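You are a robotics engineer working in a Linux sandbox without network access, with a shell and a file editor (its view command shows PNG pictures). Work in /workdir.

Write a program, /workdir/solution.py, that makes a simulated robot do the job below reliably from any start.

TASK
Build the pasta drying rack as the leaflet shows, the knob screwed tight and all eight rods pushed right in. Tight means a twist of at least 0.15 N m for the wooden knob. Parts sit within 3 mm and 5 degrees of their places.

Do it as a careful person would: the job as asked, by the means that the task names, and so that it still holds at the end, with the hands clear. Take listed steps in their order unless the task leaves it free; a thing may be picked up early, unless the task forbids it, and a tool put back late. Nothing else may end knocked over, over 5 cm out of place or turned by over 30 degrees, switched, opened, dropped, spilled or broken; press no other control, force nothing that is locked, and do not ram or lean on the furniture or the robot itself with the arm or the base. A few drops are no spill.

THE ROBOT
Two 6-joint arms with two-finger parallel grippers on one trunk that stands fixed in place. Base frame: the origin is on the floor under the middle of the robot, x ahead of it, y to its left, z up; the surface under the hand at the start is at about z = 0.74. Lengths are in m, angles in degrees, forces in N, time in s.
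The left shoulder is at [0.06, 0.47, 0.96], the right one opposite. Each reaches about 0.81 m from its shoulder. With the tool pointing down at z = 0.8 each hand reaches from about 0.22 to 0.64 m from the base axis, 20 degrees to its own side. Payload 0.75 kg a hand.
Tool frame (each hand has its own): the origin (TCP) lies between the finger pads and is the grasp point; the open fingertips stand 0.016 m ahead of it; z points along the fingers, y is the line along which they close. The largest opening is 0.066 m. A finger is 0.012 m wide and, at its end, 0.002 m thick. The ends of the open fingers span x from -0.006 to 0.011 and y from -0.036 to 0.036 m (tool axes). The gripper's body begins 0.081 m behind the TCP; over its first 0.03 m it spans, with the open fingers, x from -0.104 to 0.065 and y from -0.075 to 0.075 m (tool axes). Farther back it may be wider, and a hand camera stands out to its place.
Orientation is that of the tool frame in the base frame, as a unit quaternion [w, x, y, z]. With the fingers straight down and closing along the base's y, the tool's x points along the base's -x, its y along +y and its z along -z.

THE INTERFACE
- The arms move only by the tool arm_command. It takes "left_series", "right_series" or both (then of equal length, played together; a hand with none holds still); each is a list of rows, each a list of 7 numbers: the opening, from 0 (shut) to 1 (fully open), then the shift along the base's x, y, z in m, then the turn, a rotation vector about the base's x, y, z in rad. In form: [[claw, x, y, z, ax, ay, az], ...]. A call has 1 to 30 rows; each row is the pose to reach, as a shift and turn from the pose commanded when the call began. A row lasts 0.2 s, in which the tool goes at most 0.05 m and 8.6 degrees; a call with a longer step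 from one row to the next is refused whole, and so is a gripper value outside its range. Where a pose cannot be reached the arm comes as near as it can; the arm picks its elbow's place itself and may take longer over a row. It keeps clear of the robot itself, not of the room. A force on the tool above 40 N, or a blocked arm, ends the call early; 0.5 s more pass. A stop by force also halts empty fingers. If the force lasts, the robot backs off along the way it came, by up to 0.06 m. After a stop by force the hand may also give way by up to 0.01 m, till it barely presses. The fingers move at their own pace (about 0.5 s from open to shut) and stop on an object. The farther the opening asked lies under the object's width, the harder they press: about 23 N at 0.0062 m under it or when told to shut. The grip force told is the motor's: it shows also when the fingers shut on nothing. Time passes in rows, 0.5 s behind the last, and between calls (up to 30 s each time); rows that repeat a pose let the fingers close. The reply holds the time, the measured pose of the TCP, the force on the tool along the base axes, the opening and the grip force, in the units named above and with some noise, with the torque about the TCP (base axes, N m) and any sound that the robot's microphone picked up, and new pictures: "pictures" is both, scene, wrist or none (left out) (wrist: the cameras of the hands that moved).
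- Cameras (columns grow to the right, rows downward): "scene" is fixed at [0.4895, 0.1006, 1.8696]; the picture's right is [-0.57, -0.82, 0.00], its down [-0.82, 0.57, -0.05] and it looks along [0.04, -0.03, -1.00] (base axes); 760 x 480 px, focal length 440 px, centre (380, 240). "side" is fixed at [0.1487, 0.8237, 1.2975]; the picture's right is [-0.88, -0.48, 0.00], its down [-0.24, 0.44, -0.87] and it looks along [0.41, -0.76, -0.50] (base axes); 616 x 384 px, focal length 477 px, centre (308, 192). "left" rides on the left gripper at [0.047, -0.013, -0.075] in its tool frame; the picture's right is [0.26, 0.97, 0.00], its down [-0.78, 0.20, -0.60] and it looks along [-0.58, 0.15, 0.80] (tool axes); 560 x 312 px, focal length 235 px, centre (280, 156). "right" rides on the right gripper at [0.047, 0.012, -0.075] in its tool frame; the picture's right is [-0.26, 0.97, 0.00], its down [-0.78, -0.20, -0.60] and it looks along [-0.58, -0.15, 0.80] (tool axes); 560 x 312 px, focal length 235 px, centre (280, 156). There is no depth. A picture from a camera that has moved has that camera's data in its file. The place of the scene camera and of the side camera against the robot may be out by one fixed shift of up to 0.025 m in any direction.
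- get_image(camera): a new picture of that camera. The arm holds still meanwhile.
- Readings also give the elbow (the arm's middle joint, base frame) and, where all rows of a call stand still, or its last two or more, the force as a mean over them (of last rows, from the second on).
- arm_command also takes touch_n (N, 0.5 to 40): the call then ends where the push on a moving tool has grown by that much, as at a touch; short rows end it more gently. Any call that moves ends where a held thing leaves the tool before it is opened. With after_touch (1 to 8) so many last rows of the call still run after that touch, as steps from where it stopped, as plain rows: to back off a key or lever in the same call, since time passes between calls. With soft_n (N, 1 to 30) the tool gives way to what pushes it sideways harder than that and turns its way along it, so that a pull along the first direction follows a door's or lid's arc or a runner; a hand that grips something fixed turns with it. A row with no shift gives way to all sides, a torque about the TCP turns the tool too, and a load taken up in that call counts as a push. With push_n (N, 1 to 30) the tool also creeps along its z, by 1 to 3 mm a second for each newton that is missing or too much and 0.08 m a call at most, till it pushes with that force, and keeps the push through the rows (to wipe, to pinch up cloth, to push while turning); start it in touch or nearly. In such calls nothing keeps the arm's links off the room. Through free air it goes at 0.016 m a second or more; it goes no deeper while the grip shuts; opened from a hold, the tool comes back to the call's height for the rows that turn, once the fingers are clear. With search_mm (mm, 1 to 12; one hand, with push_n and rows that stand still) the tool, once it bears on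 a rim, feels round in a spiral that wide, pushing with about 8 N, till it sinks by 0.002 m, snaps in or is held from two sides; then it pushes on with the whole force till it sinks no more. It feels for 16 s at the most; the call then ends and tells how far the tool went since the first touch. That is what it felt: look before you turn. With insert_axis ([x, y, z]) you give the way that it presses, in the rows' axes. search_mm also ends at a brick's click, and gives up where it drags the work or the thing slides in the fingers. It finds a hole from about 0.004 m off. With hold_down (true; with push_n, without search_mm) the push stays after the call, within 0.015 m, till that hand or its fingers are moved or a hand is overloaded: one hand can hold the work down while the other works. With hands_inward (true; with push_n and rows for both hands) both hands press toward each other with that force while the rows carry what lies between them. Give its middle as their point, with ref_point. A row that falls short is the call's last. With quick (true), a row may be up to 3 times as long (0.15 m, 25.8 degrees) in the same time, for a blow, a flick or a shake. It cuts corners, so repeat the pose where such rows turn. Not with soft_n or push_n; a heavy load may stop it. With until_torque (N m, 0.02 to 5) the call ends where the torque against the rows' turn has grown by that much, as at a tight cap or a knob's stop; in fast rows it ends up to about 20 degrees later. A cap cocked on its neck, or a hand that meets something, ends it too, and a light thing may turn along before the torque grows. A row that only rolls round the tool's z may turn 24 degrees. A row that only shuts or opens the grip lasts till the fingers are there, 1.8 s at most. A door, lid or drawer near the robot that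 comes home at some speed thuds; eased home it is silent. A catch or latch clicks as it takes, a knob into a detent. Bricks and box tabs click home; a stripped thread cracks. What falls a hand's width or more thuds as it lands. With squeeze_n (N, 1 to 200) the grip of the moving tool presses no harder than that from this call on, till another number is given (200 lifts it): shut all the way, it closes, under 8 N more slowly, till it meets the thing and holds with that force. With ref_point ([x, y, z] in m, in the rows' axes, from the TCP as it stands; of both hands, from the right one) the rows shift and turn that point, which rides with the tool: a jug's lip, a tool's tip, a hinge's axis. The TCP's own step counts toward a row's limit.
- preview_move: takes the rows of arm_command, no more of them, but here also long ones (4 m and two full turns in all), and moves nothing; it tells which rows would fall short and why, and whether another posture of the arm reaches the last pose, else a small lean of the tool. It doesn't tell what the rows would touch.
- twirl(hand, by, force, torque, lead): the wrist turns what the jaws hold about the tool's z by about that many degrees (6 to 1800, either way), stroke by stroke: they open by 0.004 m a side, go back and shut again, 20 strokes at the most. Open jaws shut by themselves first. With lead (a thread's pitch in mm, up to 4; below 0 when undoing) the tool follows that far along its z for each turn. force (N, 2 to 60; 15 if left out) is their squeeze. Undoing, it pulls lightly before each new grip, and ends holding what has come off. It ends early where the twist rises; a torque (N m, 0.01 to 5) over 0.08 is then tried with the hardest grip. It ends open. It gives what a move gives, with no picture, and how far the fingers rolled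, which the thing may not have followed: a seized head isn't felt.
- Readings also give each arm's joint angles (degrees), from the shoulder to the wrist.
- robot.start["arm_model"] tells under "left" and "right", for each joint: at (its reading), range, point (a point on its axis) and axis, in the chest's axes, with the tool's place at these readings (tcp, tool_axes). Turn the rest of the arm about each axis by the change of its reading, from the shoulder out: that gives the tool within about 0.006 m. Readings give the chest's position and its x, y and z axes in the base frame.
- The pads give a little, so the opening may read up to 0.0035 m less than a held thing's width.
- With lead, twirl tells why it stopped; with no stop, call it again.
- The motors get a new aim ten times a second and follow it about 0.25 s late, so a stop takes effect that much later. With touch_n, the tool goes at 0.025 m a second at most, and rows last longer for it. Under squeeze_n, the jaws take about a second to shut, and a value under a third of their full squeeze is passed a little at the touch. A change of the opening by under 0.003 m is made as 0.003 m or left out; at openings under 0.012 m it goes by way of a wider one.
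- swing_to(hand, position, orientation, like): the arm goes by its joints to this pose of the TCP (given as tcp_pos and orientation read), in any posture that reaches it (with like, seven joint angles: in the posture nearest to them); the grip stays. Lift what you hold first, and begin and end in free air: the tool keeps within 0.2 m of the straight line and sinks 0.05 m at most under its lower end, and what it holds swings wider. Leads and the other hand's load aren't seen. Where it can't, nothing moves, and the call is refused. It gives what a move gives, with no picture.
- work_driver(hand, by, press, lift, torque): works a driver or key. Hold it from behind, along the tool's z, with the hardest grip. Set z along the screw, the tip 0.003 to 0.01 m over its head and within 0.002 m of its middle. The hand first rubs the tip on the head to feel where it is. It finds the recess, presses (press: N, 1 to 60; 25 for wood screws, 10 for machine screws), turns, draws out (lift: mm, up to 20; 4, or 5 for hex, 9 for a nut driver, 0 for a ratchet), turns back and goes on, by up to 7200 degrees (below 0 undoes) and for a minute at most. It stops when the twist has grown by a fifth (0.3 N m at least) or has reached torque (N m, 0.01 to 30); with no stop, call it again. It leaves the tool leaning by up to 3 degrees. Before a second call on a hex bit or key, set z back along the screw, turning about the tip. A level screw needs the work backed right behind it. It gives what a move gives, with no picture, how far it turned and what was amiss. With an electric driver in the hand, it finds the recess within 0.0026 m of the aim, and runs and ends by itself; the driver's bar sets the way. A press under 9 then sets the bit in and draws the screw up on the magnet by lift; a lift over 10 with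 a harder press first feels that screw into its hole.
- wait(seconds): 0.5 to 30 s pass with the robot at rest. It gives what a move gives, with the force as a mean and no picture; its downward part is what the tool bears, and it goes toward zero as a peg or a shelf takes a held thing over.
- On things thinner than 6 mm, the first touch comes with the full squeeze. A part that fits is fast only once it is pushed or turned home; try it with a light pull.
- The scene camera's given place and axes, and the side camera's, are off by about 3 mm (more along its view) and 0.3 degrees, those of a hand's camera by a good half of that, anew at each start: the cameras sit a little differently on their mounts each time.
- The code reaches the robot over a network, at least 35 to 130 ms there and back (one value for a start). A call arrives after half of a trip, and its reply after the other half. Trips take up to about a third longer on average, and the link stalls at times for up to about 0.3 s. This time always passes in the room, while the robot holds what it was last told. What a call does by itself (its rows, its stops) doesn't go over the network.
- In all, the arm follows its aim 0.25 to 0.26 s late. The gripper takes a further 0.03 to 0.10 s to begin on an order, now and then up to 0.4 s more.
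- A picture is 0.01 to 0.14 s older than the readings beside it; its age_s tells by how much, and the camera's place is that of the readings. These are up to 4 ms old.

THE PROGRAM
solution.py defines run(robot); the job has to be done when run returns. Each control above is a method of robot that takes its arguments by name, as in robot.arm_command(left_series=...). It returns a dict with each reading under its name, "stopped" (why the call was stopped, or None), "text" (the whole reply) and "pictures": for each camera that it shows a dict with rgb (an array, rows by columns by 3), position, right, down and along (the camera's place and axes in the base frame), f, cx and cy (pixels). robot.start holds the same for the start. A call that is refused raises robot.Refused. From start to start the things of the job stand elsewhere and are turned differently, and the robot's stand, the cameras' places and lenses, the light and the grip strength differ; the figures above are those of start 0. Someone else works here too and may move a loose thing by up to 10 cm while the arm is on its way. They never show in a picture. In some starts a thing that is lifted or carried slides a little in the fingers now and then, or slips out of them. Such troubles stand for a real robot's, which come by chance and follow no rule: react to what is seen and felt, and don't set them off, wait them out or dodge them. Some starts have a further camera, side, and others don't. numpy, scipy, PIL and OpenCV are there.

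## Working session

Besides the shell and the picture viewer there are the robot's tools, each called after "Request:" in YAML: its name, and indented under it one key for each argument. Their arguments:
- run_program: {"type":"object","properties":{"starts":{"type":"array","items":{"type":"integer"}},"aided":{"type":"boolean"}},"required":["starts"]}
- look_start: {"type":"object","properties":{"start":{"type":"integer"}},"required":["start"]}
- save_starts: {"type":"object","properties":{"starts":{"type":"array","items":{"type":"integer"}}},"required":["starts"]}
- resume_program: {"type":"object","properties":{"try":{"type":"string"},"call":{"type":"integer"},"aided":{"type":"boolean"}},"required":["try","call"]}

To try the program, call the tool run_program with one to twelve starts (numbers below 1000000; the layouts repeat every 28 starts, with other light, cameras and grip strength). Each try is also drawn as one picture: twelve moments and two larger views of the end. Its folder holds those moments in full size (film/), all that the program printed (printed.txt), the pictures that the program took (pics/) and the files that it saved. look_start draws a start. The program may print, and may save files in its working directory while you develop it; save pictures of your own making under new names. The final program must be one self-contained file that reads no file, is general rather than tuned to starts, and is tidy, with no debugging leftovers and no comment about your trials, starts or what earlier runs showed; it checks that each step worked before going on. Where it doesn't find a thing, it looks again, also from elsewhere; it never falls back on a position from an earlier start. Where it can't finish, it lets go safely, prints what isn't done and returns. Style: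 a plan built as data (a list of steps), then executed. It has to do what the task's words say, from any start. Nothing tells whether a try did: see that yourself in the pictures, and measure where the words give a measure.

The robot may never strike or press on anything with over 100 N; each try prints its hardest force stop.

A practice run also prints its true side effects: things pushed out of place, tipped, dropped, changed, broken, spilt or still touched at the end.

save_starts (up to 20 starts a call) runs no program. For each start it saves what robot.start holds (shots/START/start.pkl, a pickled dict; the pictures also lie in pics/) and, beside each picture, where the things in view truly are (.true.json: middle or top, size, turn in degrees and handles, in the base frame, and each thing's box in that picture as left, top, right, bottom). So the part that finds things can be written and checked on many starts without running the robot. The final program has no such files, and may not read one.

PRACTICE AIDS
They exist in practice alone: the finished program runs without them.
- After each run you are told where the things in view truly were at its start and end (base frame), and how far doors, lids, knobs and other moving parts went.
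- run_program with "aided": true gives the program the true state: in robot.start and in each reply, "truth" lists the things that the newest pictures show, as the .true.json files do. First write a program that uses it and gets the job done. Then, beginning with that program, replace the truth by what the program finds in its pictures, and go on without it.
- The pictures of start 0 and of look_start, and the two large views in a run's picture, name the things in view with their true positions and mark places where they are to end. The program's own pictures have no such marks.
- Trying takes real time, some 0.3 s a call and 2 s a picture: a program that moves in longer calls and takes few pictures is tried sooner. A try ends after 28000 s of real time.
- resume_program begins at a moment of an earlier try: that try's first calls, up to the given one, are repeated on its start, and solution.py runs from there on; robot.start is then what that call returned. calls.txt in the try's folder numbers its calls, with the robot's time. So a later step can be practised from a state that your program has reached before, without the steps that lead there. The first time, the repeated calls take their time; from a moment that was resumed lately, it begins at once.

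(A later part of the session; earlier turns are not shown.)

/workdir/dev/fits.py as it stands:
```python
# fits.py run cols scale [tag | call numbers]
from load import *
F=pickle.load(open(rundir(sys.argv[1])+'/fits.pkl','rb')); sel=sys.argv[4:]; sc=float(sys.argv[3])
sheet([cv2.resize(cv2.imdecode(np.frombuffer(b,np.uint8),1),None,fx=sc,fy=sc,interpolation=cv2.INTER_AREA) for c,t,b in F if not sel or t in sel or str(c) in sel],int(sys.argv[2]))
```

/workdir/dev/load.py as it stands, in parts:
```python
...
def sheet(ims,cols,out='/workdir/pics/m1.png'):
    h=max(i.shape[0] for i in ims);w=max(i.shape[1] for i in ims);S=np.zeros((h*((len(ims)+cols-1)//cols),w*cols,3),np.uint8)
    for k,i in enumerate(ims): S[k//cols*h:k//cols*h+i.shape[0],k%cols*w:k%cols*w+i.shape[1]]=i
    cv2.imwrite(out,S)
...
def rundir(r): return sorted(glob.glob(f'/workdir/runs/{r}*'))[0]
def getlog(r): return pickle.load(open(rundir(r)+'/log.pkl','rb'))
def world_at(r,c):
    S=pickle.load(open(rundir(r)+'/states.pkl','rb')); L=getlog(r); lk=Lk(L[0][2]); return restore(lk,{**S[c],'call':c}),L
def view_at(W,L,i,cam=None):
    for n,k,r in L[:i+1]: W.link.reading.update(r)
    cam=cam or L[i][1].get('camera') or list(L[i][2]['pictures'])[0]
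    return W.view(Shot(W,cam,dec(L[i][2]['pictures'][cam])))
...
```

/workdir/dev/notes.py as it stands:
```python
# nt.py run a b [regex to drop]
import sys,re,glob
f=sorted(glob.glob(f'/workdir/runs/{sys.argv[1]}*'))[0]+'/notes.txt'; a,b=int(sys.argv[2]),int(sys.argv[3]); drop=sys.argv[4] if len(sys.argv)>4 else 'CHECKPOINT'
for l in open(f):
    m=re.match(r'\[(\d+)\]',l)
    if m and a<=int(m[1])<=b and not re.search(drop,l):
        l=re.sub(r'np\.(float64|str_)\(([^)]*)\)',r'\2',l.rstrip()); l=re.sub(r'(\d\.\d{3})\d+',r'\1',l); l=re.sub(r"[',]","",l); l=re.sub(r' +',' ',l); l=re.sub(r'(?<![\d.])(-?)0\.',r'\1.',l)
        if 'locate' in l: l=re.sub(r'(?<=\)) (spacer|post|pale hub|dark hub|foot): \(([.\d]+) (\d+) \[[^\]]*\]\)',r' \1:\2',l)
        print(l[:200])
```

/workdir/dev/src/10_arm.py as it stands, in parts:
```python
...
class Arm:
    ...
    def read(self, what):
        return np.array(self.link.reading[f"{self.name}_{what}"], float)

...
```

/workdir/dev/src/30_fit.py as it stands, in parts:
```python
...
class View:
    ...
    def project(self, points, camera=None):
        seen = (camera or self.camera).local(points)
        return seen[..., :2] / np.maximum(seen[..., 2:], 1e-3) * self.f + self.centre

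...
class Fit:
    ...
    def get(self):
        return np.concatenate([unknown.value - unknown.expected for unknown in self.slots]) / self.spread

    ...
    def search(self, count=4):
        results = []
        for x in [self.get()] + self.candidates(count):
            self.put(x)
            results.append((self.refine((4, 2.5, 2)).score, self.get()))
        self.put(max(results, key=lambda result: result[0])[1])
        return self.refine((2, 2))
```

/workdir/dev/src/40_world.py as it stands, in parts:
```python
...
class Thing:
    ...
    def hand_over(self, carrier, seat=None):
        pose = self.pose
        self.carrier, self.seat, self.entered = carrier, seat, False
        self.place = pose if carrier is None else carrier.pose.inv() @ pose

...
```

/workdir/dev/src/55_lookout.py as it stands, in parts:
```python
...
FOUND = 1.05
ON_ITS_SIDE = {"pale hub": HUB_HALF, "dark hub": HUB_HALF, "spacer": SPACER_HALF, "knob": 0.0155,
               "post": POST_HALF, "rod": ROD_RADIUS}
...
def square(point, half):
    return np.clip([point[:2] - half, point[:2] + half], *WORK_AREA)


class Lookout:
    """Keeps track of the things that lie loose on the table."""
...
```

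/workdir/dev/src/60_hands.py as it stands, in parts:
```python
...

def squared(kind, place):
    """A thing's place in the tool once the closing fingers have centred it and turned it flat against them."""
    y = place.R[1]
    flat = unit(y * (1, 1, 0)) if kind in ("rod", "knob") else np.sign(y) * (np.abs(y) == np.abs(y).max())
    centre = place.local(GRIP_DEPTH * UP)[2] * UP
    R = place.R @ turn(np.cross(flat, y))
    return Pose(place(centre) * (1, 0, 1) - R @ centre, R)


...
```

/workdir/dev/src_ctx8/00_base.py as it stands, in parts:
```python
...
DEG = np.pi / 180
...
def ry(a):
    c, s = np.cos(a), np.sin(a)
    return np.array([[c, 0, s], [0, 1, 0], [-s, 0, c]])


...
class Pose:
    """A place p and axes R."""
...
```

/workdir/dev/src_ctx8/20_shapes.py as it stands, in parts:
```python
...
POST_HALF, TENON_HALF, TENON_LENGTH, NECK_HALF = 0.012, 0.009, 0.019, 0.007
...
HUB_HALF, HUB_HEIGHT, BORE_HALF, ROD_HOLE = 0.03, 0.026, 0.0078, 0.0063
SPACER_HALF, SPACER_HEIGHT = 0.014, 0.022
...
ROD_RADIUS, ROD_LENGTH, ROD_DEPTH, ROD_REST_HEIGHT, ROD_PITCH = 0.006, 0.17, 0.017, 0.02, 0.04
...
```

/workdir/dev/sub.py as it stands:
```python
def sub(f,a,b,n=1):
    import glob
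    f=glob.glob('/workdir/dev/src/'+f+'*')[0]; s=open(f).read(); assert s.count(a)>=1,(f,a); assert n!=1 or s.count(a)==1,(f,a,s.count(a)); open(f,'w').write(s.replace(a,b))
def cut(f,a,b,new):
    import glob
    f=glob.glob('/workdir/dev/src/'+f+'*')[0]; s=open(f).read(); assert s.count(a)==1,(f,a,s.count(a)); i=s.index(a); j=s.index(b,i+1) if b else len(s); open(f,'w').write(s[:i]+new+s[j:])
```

```bash
cd /workdir; python3 dev/notes.py 032_start164 41 72 'review|CHECK|adjust|cal view' | cut -c1-130; python3 dev/notes.py 032_start159 38 66 'review|CHECK|adjust|cal view' | cut -c1-130;  python3 dev/notes.py 032_start158 40 74 'review|CHECK|adjust|cal view' | cut -c1-130; python3 - <<'E'
exec(open('/workdir/dev/load.py').read())
for r,a,b in (('032_start164',46,58),('032_start159',42,51),('032_start158',48,59)):
    L=getlog(r); print(r)
    for i in range(a,b):
        n,k,rd=L[i]; h='right'; t=[t['centre'] for t in rd.get('truth',[]) if t['name']=='marble foot']
        print(' ',i,n[:5],len(k.get(h+'_series',[])),np.round(np.array(rd.get(h+'_tcp_pos',[0]))*1e3).astype(int),np.round(rd.get(h+'_joint angles',[0])).astype(int)[[1,3,5]] if h+'_joint angles' in rd else '',rd.get(h+'_opening'),t)
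E
```

```text
[41] STEP bring the foot within reach 145.5 39
[42] drag right [[.514 -.039] [.465 -.047] [.417 -.055] [.368 -.064] [.319 -.072]] []
[46] locate [right] 2 {foot: (.98 152 [-.3 .3 -.8 .1 .0 .0])}
[54] settle 3 [-.11 1.03 .99]
[57] dragged [ .47 -.05 .74] [-25.08 2.53 -19.95] ([.557 -.088 .752] -22.0 0)
[58] dragged [ .42 -.06 .74] [-24.63 -.12 -20.85] ([.557 -.088 .752] -22.0 0)
[59] dragged [ .37 -.06 .74] [-23.6 -2.78 -20.74] ([.557 -.088 .752] -22.0 0)
[60] dragged [ .32 -.07 .74] [-22.95 -4.55 -16.92] ([.557 -.088 .752] -22.0 0)
[64] locate [right] 5 {foot: (.09 13 [-.7 .6 .0 .0 -.0 -.6])}
[64] locate [right] 15 {foot: (.08 7 [-62.4 -.3 -.0 -.0 -.0 23.3])}
[64] TROUBLE the foot did not come along
[72] search scene [(foot 1.85 [.558 -.08 .74])]
[40] STEP bring the foot within reach 138.5 37
[41] drag right [[.442 -.042] [.411 -.049] [.38 -.057] [.349 -.064] [.319 -.072]] []
[45] locate [right] 2 {foot: (.98 149 [-1.1 -1.4 .2 .0 .1 .1])}
[47] settle 0 [-.28 .15 -.6 ]
[50] dragged [ .41 -.05 .74] [-9.53 4.35 4.82] ([.406 -.008 .752] 20.0 0)
[51] dragged [ .38 -.06 .74] [-9.49 3.98 4.72] ([.406 -.008 .752] 20.0 0)
[52] dragged [ .35 -.06 .74] [-8.54 3.23 4.87] ([.406 -.008 .752] 20.0 0)
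[53] dragged [ .32 -.07 .74] [-22.13 -3.31 -14.26] ([.406 -.008 .752] 20.0 0)
[57] locate [right] 5 {foot: (.28 50 [21.4 35.4 .1 .0 .1 -.1])}
[57] locate [right] 15 {foot: (.09 15 [.7 .2 .0 -.0 .0 1.2])}
[57] TROUBLE the foot did not come along
[65] search scene [(foot 1.91 [.404 -.008 .74])]
[42] STEP bring the foot within reach 150.4 39
[43] drag right [[.528 -.01] [.476 .011] [.423 .031] [.371 .051] [.319 .072]] []
[47] locate [right] 2 {foot: (.91 124 [.4 .7 -.7 .1 -.2 -.0])}
[55] settle 3 [ .67 -.57 2.94]
[58] dragged [.48 .01 .74] [-12.43 5.58 -1.52] ([.464 .003 .752] 10.0 0)
[59] dragged [.42 .03 .74] [-25.68 15.31 2.88] ([.425 .013 .752] 10.0 0)
[60] dragged [.37 .05 .74] [-12.61 7.07 1.41] ([.425 .013 .752] 10.0 0)
[61] dragged [.32 .07 .74] [-34.76 7.86 -17.29] ([.425 .013 .752] 10.0 0)
[65] locate [right] 5 {foot: (.14 21 [-11.3 -.4 -.1 -.0 .0 6.0])}
[65] locate [right] 15 {foot: (.18 16 [-41.8 -56.9 -.0 .0 .0 -16.9])}
[65] TROUBLE the foot did not come along
[73] search scene [(foot 1.87 [.424 .021 .74])]
032_start164
  46 get_i 0 [0]  None [[0.514, -0.046, 0.752]]
  47 arm_c 2 [499 -57 845] [51 51 67] 0.0 [[0.514, -0.046, 0.752]]
  48 arm_c 14 [510 -48 788] [60 45 65] 0.0 [[0.557, -0.088, 0.752]]
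  49 arm_c 6 [513 -48 820] [57 43 68] 0.0 [[0.557, -0.088, 0.752]]
  50 arm_c 8 [510 -48 794] [59 44 65] 0.0 [[0.557, -0.088, 0.752]]
  51 arm_c 6 [512 -48 819] [57 43 68] 0.0 [[0.557, -0.088, 0.752]]
  52 arm_c 8 [510 -47 795] [59 45 65] 0.0 [[0.557, -0.088, 0.752]]
  53 arm_c 6 [512 -48 821] [57 44 68] 0.0 [[0.557, -0.088, 0.752]]
  54 arm_c 8 [511 -47 794] [59 44 65] 0.0 [[0.557, -0.088, 0.752]]
  55 arm_c 10 [512 -48 781] [60 45 63] 0.0 [[0.557, -0.088, 0.752]]
  56 arm_c 4 [512 -48 780] [60 45 63] 0.0 [[0.557, -0.088, 0.752]]
  57 arm_c 13 [440 -51 757] [63 44 78] 0.0 [[0.557, -0.088, 0.752]]
032_start159
  42 arm_c 2 [ 270 -513 1078] [-47 128  70] 0.0659 [[0.444, -0.04, 0.752]]
  43 arm_c 30 [ 496 -170  969] [32 61 81] 0.0659 [[0.444, -0.04, 0.752]]
  44 arm_c 12 [445 -42 849] [55 41 84] 0.0659 [[0.444, -0.04, 0.752]]
  45 get_i 0 [0]  None [[0.444, -0.04, 0.752]]
  46 arm_c 2 [445 -42 849] [55 41 84] 0.0 [[0.444, -0.04, 0.752]]
  47 arm_c 14 [445 -44 794] [58 46 77] 0.0 [[0.406, -0.008, 0.752]]
  48 arm_c 10 [445 -44 781] [60 46 76] 0.0 [[0.406, -0.008, 0.752]]
  49 arm_c 4 [445 -44 781] [59 46 75] 0.0 [[0.406, -0.008, 0.752]]
  50 arm_c 10 [406 -46 782] [52 60 69] 0.0 [[0.406, -0.008, 0.752]]
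032_start158
  48 arm_c 2 [508 -36 842] [49 57 54] 0.0 [[0.529, -0.018, 0.752]]
  49 arm_c 14 [525 -21 792] [59 47 54] 0.0 [[0.529, -0.018, 0.752]]
  50 arm_c 6 [526 -19 818] [58 45 57] 0.0 [[0.529, -0.018, 0.752]]
  51 arm_c 8 [525 -21 789] [60 46 54] 0.0 [[0.529, -0.018, 0.752]]
  52 arm_c 6 [525 -19 818] [58 45 57] 0.0 [[0.529, -0.018, 0.752]]
  53 arm_c 8 [525 -21 793] [59 46 54] 0.0 [[0.529, -0.018, 0.752]]
  54 arm_c 6 [526 -18 817] [58 45 57] 0.0 [[0.529, -0.018, 0.752]]
  55 arm_c 8 [526 -20 796] [59 46 54] 0.0 [[0.529, -0.018, 0.752]]
  56 arm_c 10 [526 -20 775] [61 46 52] 0.0 [[0.528, -0.018, 0.752]]
  57 arm_c 4 [526 -20 775] [61 46 52] 0.0 [[0.528, -0.018, 0.752]]
  58 arm_c 15 [462   7 774] [61 46 60] 0.0 [[0.464, 0.003, 0.752]]
```

```bash
cd /workdir; python3 dev/notes.py 032_start161 310 446 'review|CHECK|settle' | cut -c1-165
```

```text
[314] locate [right left] 2.0 {knob: (.28 44 [.4 .2 -2.2 -3.7 -.9 .0]) dark hub:.79 spacer:.86 pale hub:.84 post:.87 foot:.92}
[314] locate [right left] 6.0 {knob: (.25 38 [.1 .5 -.4 -.9 .5 -.0]) dark hub:.79 spacer:.86 pale hub:.84 post:.89 foot:.93}
[317] vantage right .7 ([.0 .1] False 20 147 .0)
[319] locate [right] 2.0 {knob: (.33 26 [.1 .1 -3.9 -1.9 -.8 -.0]) dark hub:.81 spacer:.66 pale hub:.95 post:0 foot:0}
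[319] locate [right] 6.0 {knob: (.35 28 [-.0 .1 12.1 -.3 -1.8 -.0]) dark hub:.81 spacer:.65 pale hub:.95 post:.54 foot:0}
[323] vantage left .7 ([.0 .1] False 20 151 .0)
[326] locate [left] 2.0 {knob: (.35 27 [.3 -.5 3.3 -.4 -.3 .0]) dark hub:.9 spacer:.97 pale hub:.74 post:.52 foot:0}
[326] locate [left] 6.0 {knob: (.47 35 [-.0 .3 10.9 1.2 -.8 .0]) dark hub:.89 spacer:.72 pale hub:.71 post:.68 foot:0}
[326] shortfall knob [10.88 .34 1.39] True ([.375 -.184 .756] -120.0 74) ([.316 -.077 .88] -173.0 0)
[328] vantage left 1.1 ([.0 .0] False 16 195 .0)
[334] locate [right] 1.5 {knob: (.26 26 [-.1 -.5 -10.2 .1 2.2 -.0]) post:0 foot:.81}
[334] locate [right] 4 {knob: (.28 24 [-.1 -.6 -6.8 -.9 .2 -.0]) post:0 foot:.42}
[334] TROUBLE the knob is not where it was
[345] locate [right left] 2.0 {knob: (0 0 [.0 .0 .0 -.0 .0 .0]) dark hub:0 spacer:0 pale hub:0 post:0 foot:0}
[345] locate [right left] 6.0 {knob: (0 0 [.0 .0 .0 -.0 .0 .0]) dark hub:0 spacer:0 pale hub:0 post:0 foot:0}
[347] vantage right .5 ([.0 .0] False 20 147 .0)
[350] locate [right] 2.0 {knob: (.53 42 [-.5 -.4 -1.2 -3.5 2.2 -.0]) dark hub:.84 spacer:.97 pale hub:.72 post:.57 foot:0}
[350] locate [right] 6.0 {knob: (.43 27 [-.3 .2 1.8 -.0 -.6 -.0]) dark hub:.85 spacer:.95 pale hub:.77 post:.58 foot:0}
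[350] shortfall knob [9.7 .56 2.74] True ([.375 -.184 .756] -120.0 74) ([.316 -.077 .88] -173.0 0)
[352] vantage left 1.5 ([.0 .1] False 24 195 .0)
[356] locate [right] 1.5 {knob: (.35 33 [.8 .4 -6.7 1.4 .9 .0]) post:0 foot:0}
[356] locate [right] 4 {knob: (.43 34 [.8 .4 -3.4 1.5 -1.5 .0]) post:.34 foot:0}
[356] TROUBLE the fingers have no room at the knob
[365] locate [right left] 2.0 {knob: (0 0 [.0 .0 .0 .0 .0 .0]) dark hub:0 spacer:0 pale hub:0 post:0 foot:0}
[365] locate [right left] 6.0 {knob: (0 0 [.0 .0 .0 .0 .0 .0]) dark hub:0 spacer:0 pale hub:0 post:0 foot:0}
[367] vantage right .6 ([.0 .0] False 17 147 .0)
[369] locate [right] 2.0 {knob: (.27 20 [.2 .2 -7.9 2.1 .3 -.0]) dark hub:.11 spacer:0 pale hub:.02 post:.21 foot:0}
[369] locate [right] 6.0 {knob: (.22 15 [-.3 -.2 6.7 1.6 -.7 -.0]) dark hub:.4 spacer:0 pale hub:.39 post:.38 foot:0}
[372] vantage left .9 ([.0 .1] False 24 151 .0)
[375] locate [left] 2.0 {knob: (.52 27 [.1 -.0 5.7 -.7 -1.1 -.0]) dark hub:.83 spacer:.8 pale hub:.77 post:.87 foot:0}
[375] locate [left] 6.0 {knob: (.47 30 [.2 -.0 6.2 .8 -.3 -.0]) dark hub:.83 spacer:.81 pale hub:.76 post:.86 foot:0}
[375] shortfall knob [11.95 .33 1.97] True ([.375 -.184 .756] -120.0 74) ([.316 -.077 .88] -173.0 0)
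[377] vantage left 1.7 ([.0 .0] False 5 195 .0)
[382] locate [right] 1.5 {knob: (.29 27 [-.4 .1 -13.3 2.6 -.5 -.0]) post:0 foot:.8}
[382] locate [right] 4 {knob: (.26 26 [-.4 .1 -12.1 2.4 1.4 -.0]) post:0 foot:.78}
[382] TROUBLE the knob is not where it was
[393] locate [right left] 2.0 {knob: (0 0 [.0 .0 .0 .0 .0 .0]) dark hub:0 spacer:0 pale hub:0 post:0 foot:0}
[393] locate [right left] 6.0 {knob: (0 0 [.0 .0 .0 .0 .0 .0]) dark hub:0 spacer:0 pale hub:0 post:0 foot:0}
[395] vantage right .6 ([.0 .0] False 21 147 .0)
[397] locate [right] 2.0 {knob: (.18 14 [-.8 .1 -5.2 1.1 .2 -.0]) dark hub:.76 spacer:.81 pale hub:.83 post:.4 foot:0}
[397] locate [right] 6.0 {knob: (.25 16 [-.3 .1 8.8 1.2 1.9 -.0]) dark hub:.76 spacer:.82 pale hub:.86 post:.43 foot:0}
[400] vantage left .9 ([.0 .0] False 20 195 .0)
[403] locate [left] 2.0 {knob: (.38 22 [-.4 -.2 -2.8 2.2 1.3 -.0]) dark hub:.89 spacer:.62 pale hub:.79 post:.74 foot:0}
[403] locate [left] 6.0 {knob: (.47 27 [-.4 .3 2.9 .9 -.6 -.0]) dark hub:.89 spacer:.63 pale hub:.8 post:.72 foot:0}
[403] shortfall knob [14.79 .7 1.92] True ([.375 -.184 .756] -120.0 74) ([.316 -.077 .88] -173.0 0)
[405] vantage left 1.5 ([.0 .0] False 5 195 .0)
[409] locate [right] 1.5 {knob: (.25 22 [-.2 -.5 -15.4 .7 2.0 -.0]) post:0 foot:0}
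[409] locate [right] 4 {knob: (.38 30 [-.1 -.5 -5.7 1.1 1.5 -.0]) post:.19 foot:0}
[411] locate [right] 1.5 {knob: (.19 21 [.2 -.2 -8.0 1.5 -.2 -.0]) post:0 foot:0}
[411] locate [right] 4 {knob: (.4 35 [.2 -.2 -12.0 -1.3 -1.2 -.0]) post:.03 foot:0}
[411] TROUBLE the fingers have no room at the knob
[422] locate [right left] 2.0 {knob: (0 0 [.0 .0 .0 .0 -.0 .0]) dark hub:0 spacer:0 pale hub:0 post:0 foot:0}
[422] locate [right left] 6.0 {knob: (0 0 [.0 .0 .0 .0 -.0 .0]) dark hub:0 spacer:0 pale hub:0 post:0 foot:0}
[424] vantage right .8 ([.0 .1] False 12 147 .0)
[426] locate [right] 2.0 {knob: (.24 28 [-.0 .2 -.7 3.7 2.1 .0]) dark hub:.12 spacer:0 pale hub:0 post:0 foot:0}
[426] locate [right] 6.0 {knob: (.25 28 [-.0 -.0 .5 .5 1.9 .0]) dark hub:.12 spacer:0 pale hub:0 post:.0 foot:0}
[429] vantage left .8 ([.0 .1] False 14 151 .0)
[432] locate [left] 2.0 {knob: (.35 16 [.0 .0 8.7 .4 2.1 .0]) dark hub:.28 spacer:.38 pale hub:.23 post:.6 foot:0}
[432] locate [left] 6.0 {knob: (.43 18 [-.4 -.0 -12.7 .6 .1 .0]) dark hub:.27 spacer:.44 pale hub:.26 post:0 foot:0}
[432] TROUBLE the knob is not in its place
[440] search scene [(knob 1.1 [.276 -.143 .74]) (knob 1.06 [.261 -.093 .78])]
[442] search right [(knob .6 [.268 -.131 .74]) (knob .72 [.262 -.12 .756])]
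[443] fetch knob 4.6 right [-3.95 -2.33 27.55] 35
[446] locate [right] 1.5 {knob: (.24 23 [-2.2 -4.6 -1.0 -1.3 -1.6 .3])}
[446] locate [right] 4 {knob: (.24 18 [-4.9 1.2 -5.9 -1.1 -.7 7.3])}
[446] TROUBLE the knob is not where it was
```

```bash
cd /workdir; python3 dev/notes.py 032_start161 272 312 'review|CHECK' | cut -c1-175; python3 dev/fits.py 032_start161 4 0.35 300 305 308 326 350 375 >/dev/null
```

```text
[275] locate [right] 1.5 {knob: (.62 62 [-3.9 -3.4 -1.6 .1 .3 3.1])}
[276] settle 0 [-.26 -.59 -1.98]
[277] locate [right] 1.5 {knob: (.71 83 [-.8 -.2 -.6 .2 .4 3.8])}
[282] settle 2 [ 1. -1.21 1.16]
[283] locate [right] .7 {knob: (.64 90 [.2 -.5 -.7 -.0 .2 .5])}
[284] closed knob 31.0 23.4 [1.29 .08 1.79] ([.622 -.525 .756] 140.0 0)
[286] locate [right] 1.0 {knob: (.76 83 [-.4 .8 -.1 -.6 .1 -1.0])}
[288] vantage left 1.6 ([.1 .0] False 16 195 .0)
[292] locate [right left] 1 {knob: (.64 96 [.1 -.1 -.1 .6 .6 -.1]) dark hub:.75 spacer:.73 pale hub:.84 post:.8 foot:.62}
[292] misfit 24.2 3.1 1.3 29 ([.319 -.077 1.055] -73.0 1) ([.316 -.077 .88] -172.0 0)
[297] settle 2 [ .32 -.45 -3. ]
[299] locate [right left] 1 {knob: (.57 90 [.2 .2 -.3 -1.1 .1 .6]) dark hub:.79 spacer:.73 pale hub:.86 post:.9 foot:.92}
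[299] misfit 1.4 .4 1.4 6 ([.317 -.075 1.032] -74.0 1) ([.316 -.077 .88] -172.0 0)
[303] settle 1 [ .08 -.2 -.43]
[305] locate [right left] 1 {knob: (.57 90 [.1 -.0 -.1 .3 .0 .1]) dark hub:.79 spacer:.78 pale hub:.86 post:.86 foot:.94}
[305] misfit 3.7 .2 .4 9 ([.317 -.075 1.034] -74.0 1) ([.316 -.077 .88] -172.0 0)
[306] enter 1 True -1.7 2.2 .6 ([.317 -.073 1.03] -75.0 9)
[307] enter 2 True -4.6 2.5 .5 ([.318 -.077 1.027] -77.0 10)
[309] pushed 5 [.63 .82 .19] ([.318 -.076 1.027] -75.0 10)
```

```bash
cd /workdir; python3 - <<'E'
exec(open('/workdir/dev/sub.py').read())
cut('55_','ON_ITS_SIDE = ','def square','''ON_ITS_SIDE = {"pale hub": HUB_HALF, "dark hub": HUB_HALF, "spacer": SPACER_HALF, "knob": 0.0102,
               "post": POST_HALF, "rod": ROD_RADIUS}


def restings(kind):
    """The ways in which a thing can lie on a level top."""
    lying = [Pose((0, 0, ON_ITS_SIDE[kind]), ry((74 if kind == "knob" else 90) * DEG))] if kind in ON_ITS_SIDE else []
    return lying if kind in ("post", "rod") else [Pose()] + lying


''')
exec(open('/workdir/dev/load.py').read())
S=pickle.load(open(rundir('032_start161')+'/states.pkl','rb')); c=max(S); print(c,S[c]['tag'])
W,L=world_at('032_start161',c); k=W.things['knob']; k.hand_over(None); k.missing=True
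lo=Lookout(W); ways=[('knob',r) for r in restings('knob')]
v=view_at(W,L,440); lo.search(v,[k],ways); lo.search(v,[k],ways,square(np.array([.375,-.184]),.03))
v2=view_at(W,L,442); lo.search(v2,[k],ways,square(np.array([.3,-.14]),.22))
p=v.project(np.array([.34,-.12,.76])).astype(int)
sheet([cv2.resize(v.image[p[1]-60:p[1]+60,p[0]-80:p[0]+80].astype(np.uint8)[...,::-1],None,fx=2.6,fy=2.6),v2.image.astype(np.uint8)[...,::-1]],2)
E
for s in runs/03[12]*; do echo -n "${s: -3}: "; awk '/STEP set the knob/{f=1} /STEP screw/{f=0} f&&/enter|pushed|shortfall/' $s/notes.txt | sed -E 's/\[[0-9]+\] //; s/\(\[[^]]*\], [-0-9.]+, ([0-9]+)\)/t\1/; s/\(\[.*//; s/True //; s/ +/ /g; s/0\././g' | cut -c1-40 | head -4 | tr '\n' '|'; awk '/STEP set the knob/{f=1} /STEP push/{f=0} f' $s/notes.txt | grep -oE "'knob': \([0-9.]+" | cut -c11- | sort -n | awk '{a[NR]=$1} END {print " m", a[1], a[int(NR/4)+1], a[int(NR/2)+1]}'; done
```

```text
286 knob picked
search scene [('knob', np.float64(0.84), [0.437, 0.245, 0.754]), ('knob', np.float64(1.09), [0.438, 0.224, 0.764])]
search scene [('knob', np.float64(0.81), [0.384, -0.182, 0.74]), ('knob', np.float64(0.93), [0.383, -0.197, 0.75])]
search right [('knob', np.float64(0.98), [0.376, -0.175, 0.74]), ('knob', np.float64(1.07), [0.392, -0.155, 0.75])]
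112:  m .13 .13 .16
113: enter 1 -3.9 .6 .1 t0|pushed 5 [-1.51 1.7 .3 ] t0|shortfall knob [-2.53 .7 .69] t0 | m .6 .61 .63
114: enter 1 -1.1 .5 .6 t2|enter 2 -6.6 1.6 .1 t1|pushed 5 [-1.63 1.19 .14] t1|shortfall knob [-2.22 .38 .34] t0 | m .52 .56 .63
115: enter 1 -5.1 1.4 .2 t2|pushed 5 [-.16 1.58 .27] t2|shortfall knob [-1.66 .9 1.23] t0 | m .59 .61 .62
117: enter 1 -7.7 1.0 .4 t0|pushed 5 [-2.73 1.34 .51] t0|shortfall knob [-2.35 .41 .8 ] t0 | m .6 .63 .64
118:  m   
119: enter 1 -1.2 2.0 .8 t1|enter 2 -1.5 1.1 .5 t0|enter 3 -1.2 1.8 .5 t0|enter 4 -7.5 1.5 .5 t0| m .57 .59 .6
120: enter 1 -3.4 .6 .2 t1|pushed 5 [-2.53 2.01 .43] t0|shortfall knob [-2.46 .45 .73] t0 | m .57 .59 .65
121: enter 1 -5.0 .7 .2 t1|pushed 5 [-2.51 1.11 .32] t0|shortfall knob [-2.52 .36 .49] t0 | m .58 .6 .64
122: enter 1 -5.0 1.1 .1 t1|pushed 5 [-.05 1.36 .12] t1|shortfall knob [-1.32 1.3 1.46] t0 | m .58 .62 .64
125: enter 1 -8.3 .7 .2 t0|pushed 5 [-3.07 .66 .29] t0|shortfall knob [-2.52 .18 .81] t0 | m .42 .45 .48
135: enter 1 -1.3 .9 .5 t1|enter 2 -4.1 .7 .1 t1|pushed 5 [-.21 1.84 .36] t1|shortfall knob [-2.39 .37 .4 ] t0 | m .47 .55 .64
151: enter 1 -3.3 .8 .2 t0|pushed 5 [-.9 .82 .38] t1|shortfall knob [-2.29 .33 .63] t0 | m .47 .56 .59
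152: enter 1 -1.1 .5 .4 t1|enter 2 -3.1 1.1 .4 t1|pushed 5 [-.7 2.19 .38] t1|shortfall knob [-2.54 .52 .62] t0 | m .53 .59 .62
154: enter 1 -4.7 .2 .1 t1|pushed 5 [-.95 .57 .38] t1|shortfall knob [-2.35 .29 .35] t0 | m .5 .57 .6
155:  m   
156: enter 1 -5.5 1.6 .3 t1|pushed 5 [-1.51 2.85 .7 ] t0|shortfall knob [-2.85 .23 .86] t0 | m .61 .65 .69
158: enter 1 -1.8 2.0 .6 t0|enter 2 -1.8 1.9 .6 t0|enter 3 -1.8 .6 .4 t0|enter 4 -7.9 1.1 .8 t0| m .41 .54 .57
159:  m   
161: enter 1 -1.7 2.2 .6 t9|enter 2 -4.6 2.5 .5 t10|pushed 5 [.63 .82 .19] t10|shortfall knob [1.88 .34 1.39] t74 | m  .24 .29
162: enter 1 -4.9 .8 .1 t2|pushed 5 [.28 1. .26] t2|shortfall knob [-3.1 .48 .38] t0 | m .49 .59 .65
164: enter 1 -5.2 1.1 .2 t1|pushed 5 [-.28 .83 .14] t1|shortfall knob [-2.43 .67 .87] t0 | m .61 .64 .67
165: enter 1 -6.3 1.7 .2 t1|pushed 5 [-1.75 .92 .24] t0|shortfall knob [-1.17 1.3 2.04] t0 | m .55 .59 .63
166: enter 1 -5.1 .7 .4 t1|pushed 5 [-.78 .6 .26] t0|shortfall knob [-1.48 .92 .74] t0 | m .62 .65 .67
```

View /workdir/pics/m1.png

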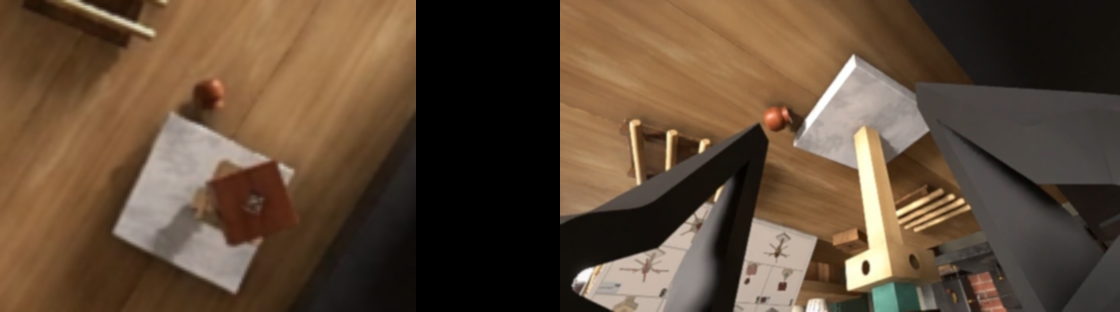

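```bash
cd /workdir; wc -l dev/src/*; ls runs 2>/dev/null | tail -30; ls
```

```text
   116 dev/src/00_base.py
   250 dev/src/10_arm.py
   154 dev/src/20_shapes.py
   267 dev/src/30_fit.py
   173 dev/src/35_space.py
   242 dev/src/40_world.py
   135 dev/src/45_search.py
   114 dev/src/50_calibrate.py
   114 dev/src/55_lookout.py
   251 dev/src/60_hands.py
   340 dev/src/65_join.py
   261 dev/src/70_rack.py
     4 dev/src/90_run.py
  2421 total
028_start17
028_start2
028_start20
028_start4
029_start4
030_start4
031_start112
031_start113
031_start114
031_start115
031_start117
031_start118
031_start119
031_start120
031_start121
031_start122
031_start125
031_start135
032_start151
032_start152
032_start154
032_start155
032_start156
032_start158
032_start159
032_start161
032_start162
032_start164
032_start165
032_start166
dev
pics
runs
shots
solution.py
start0
```

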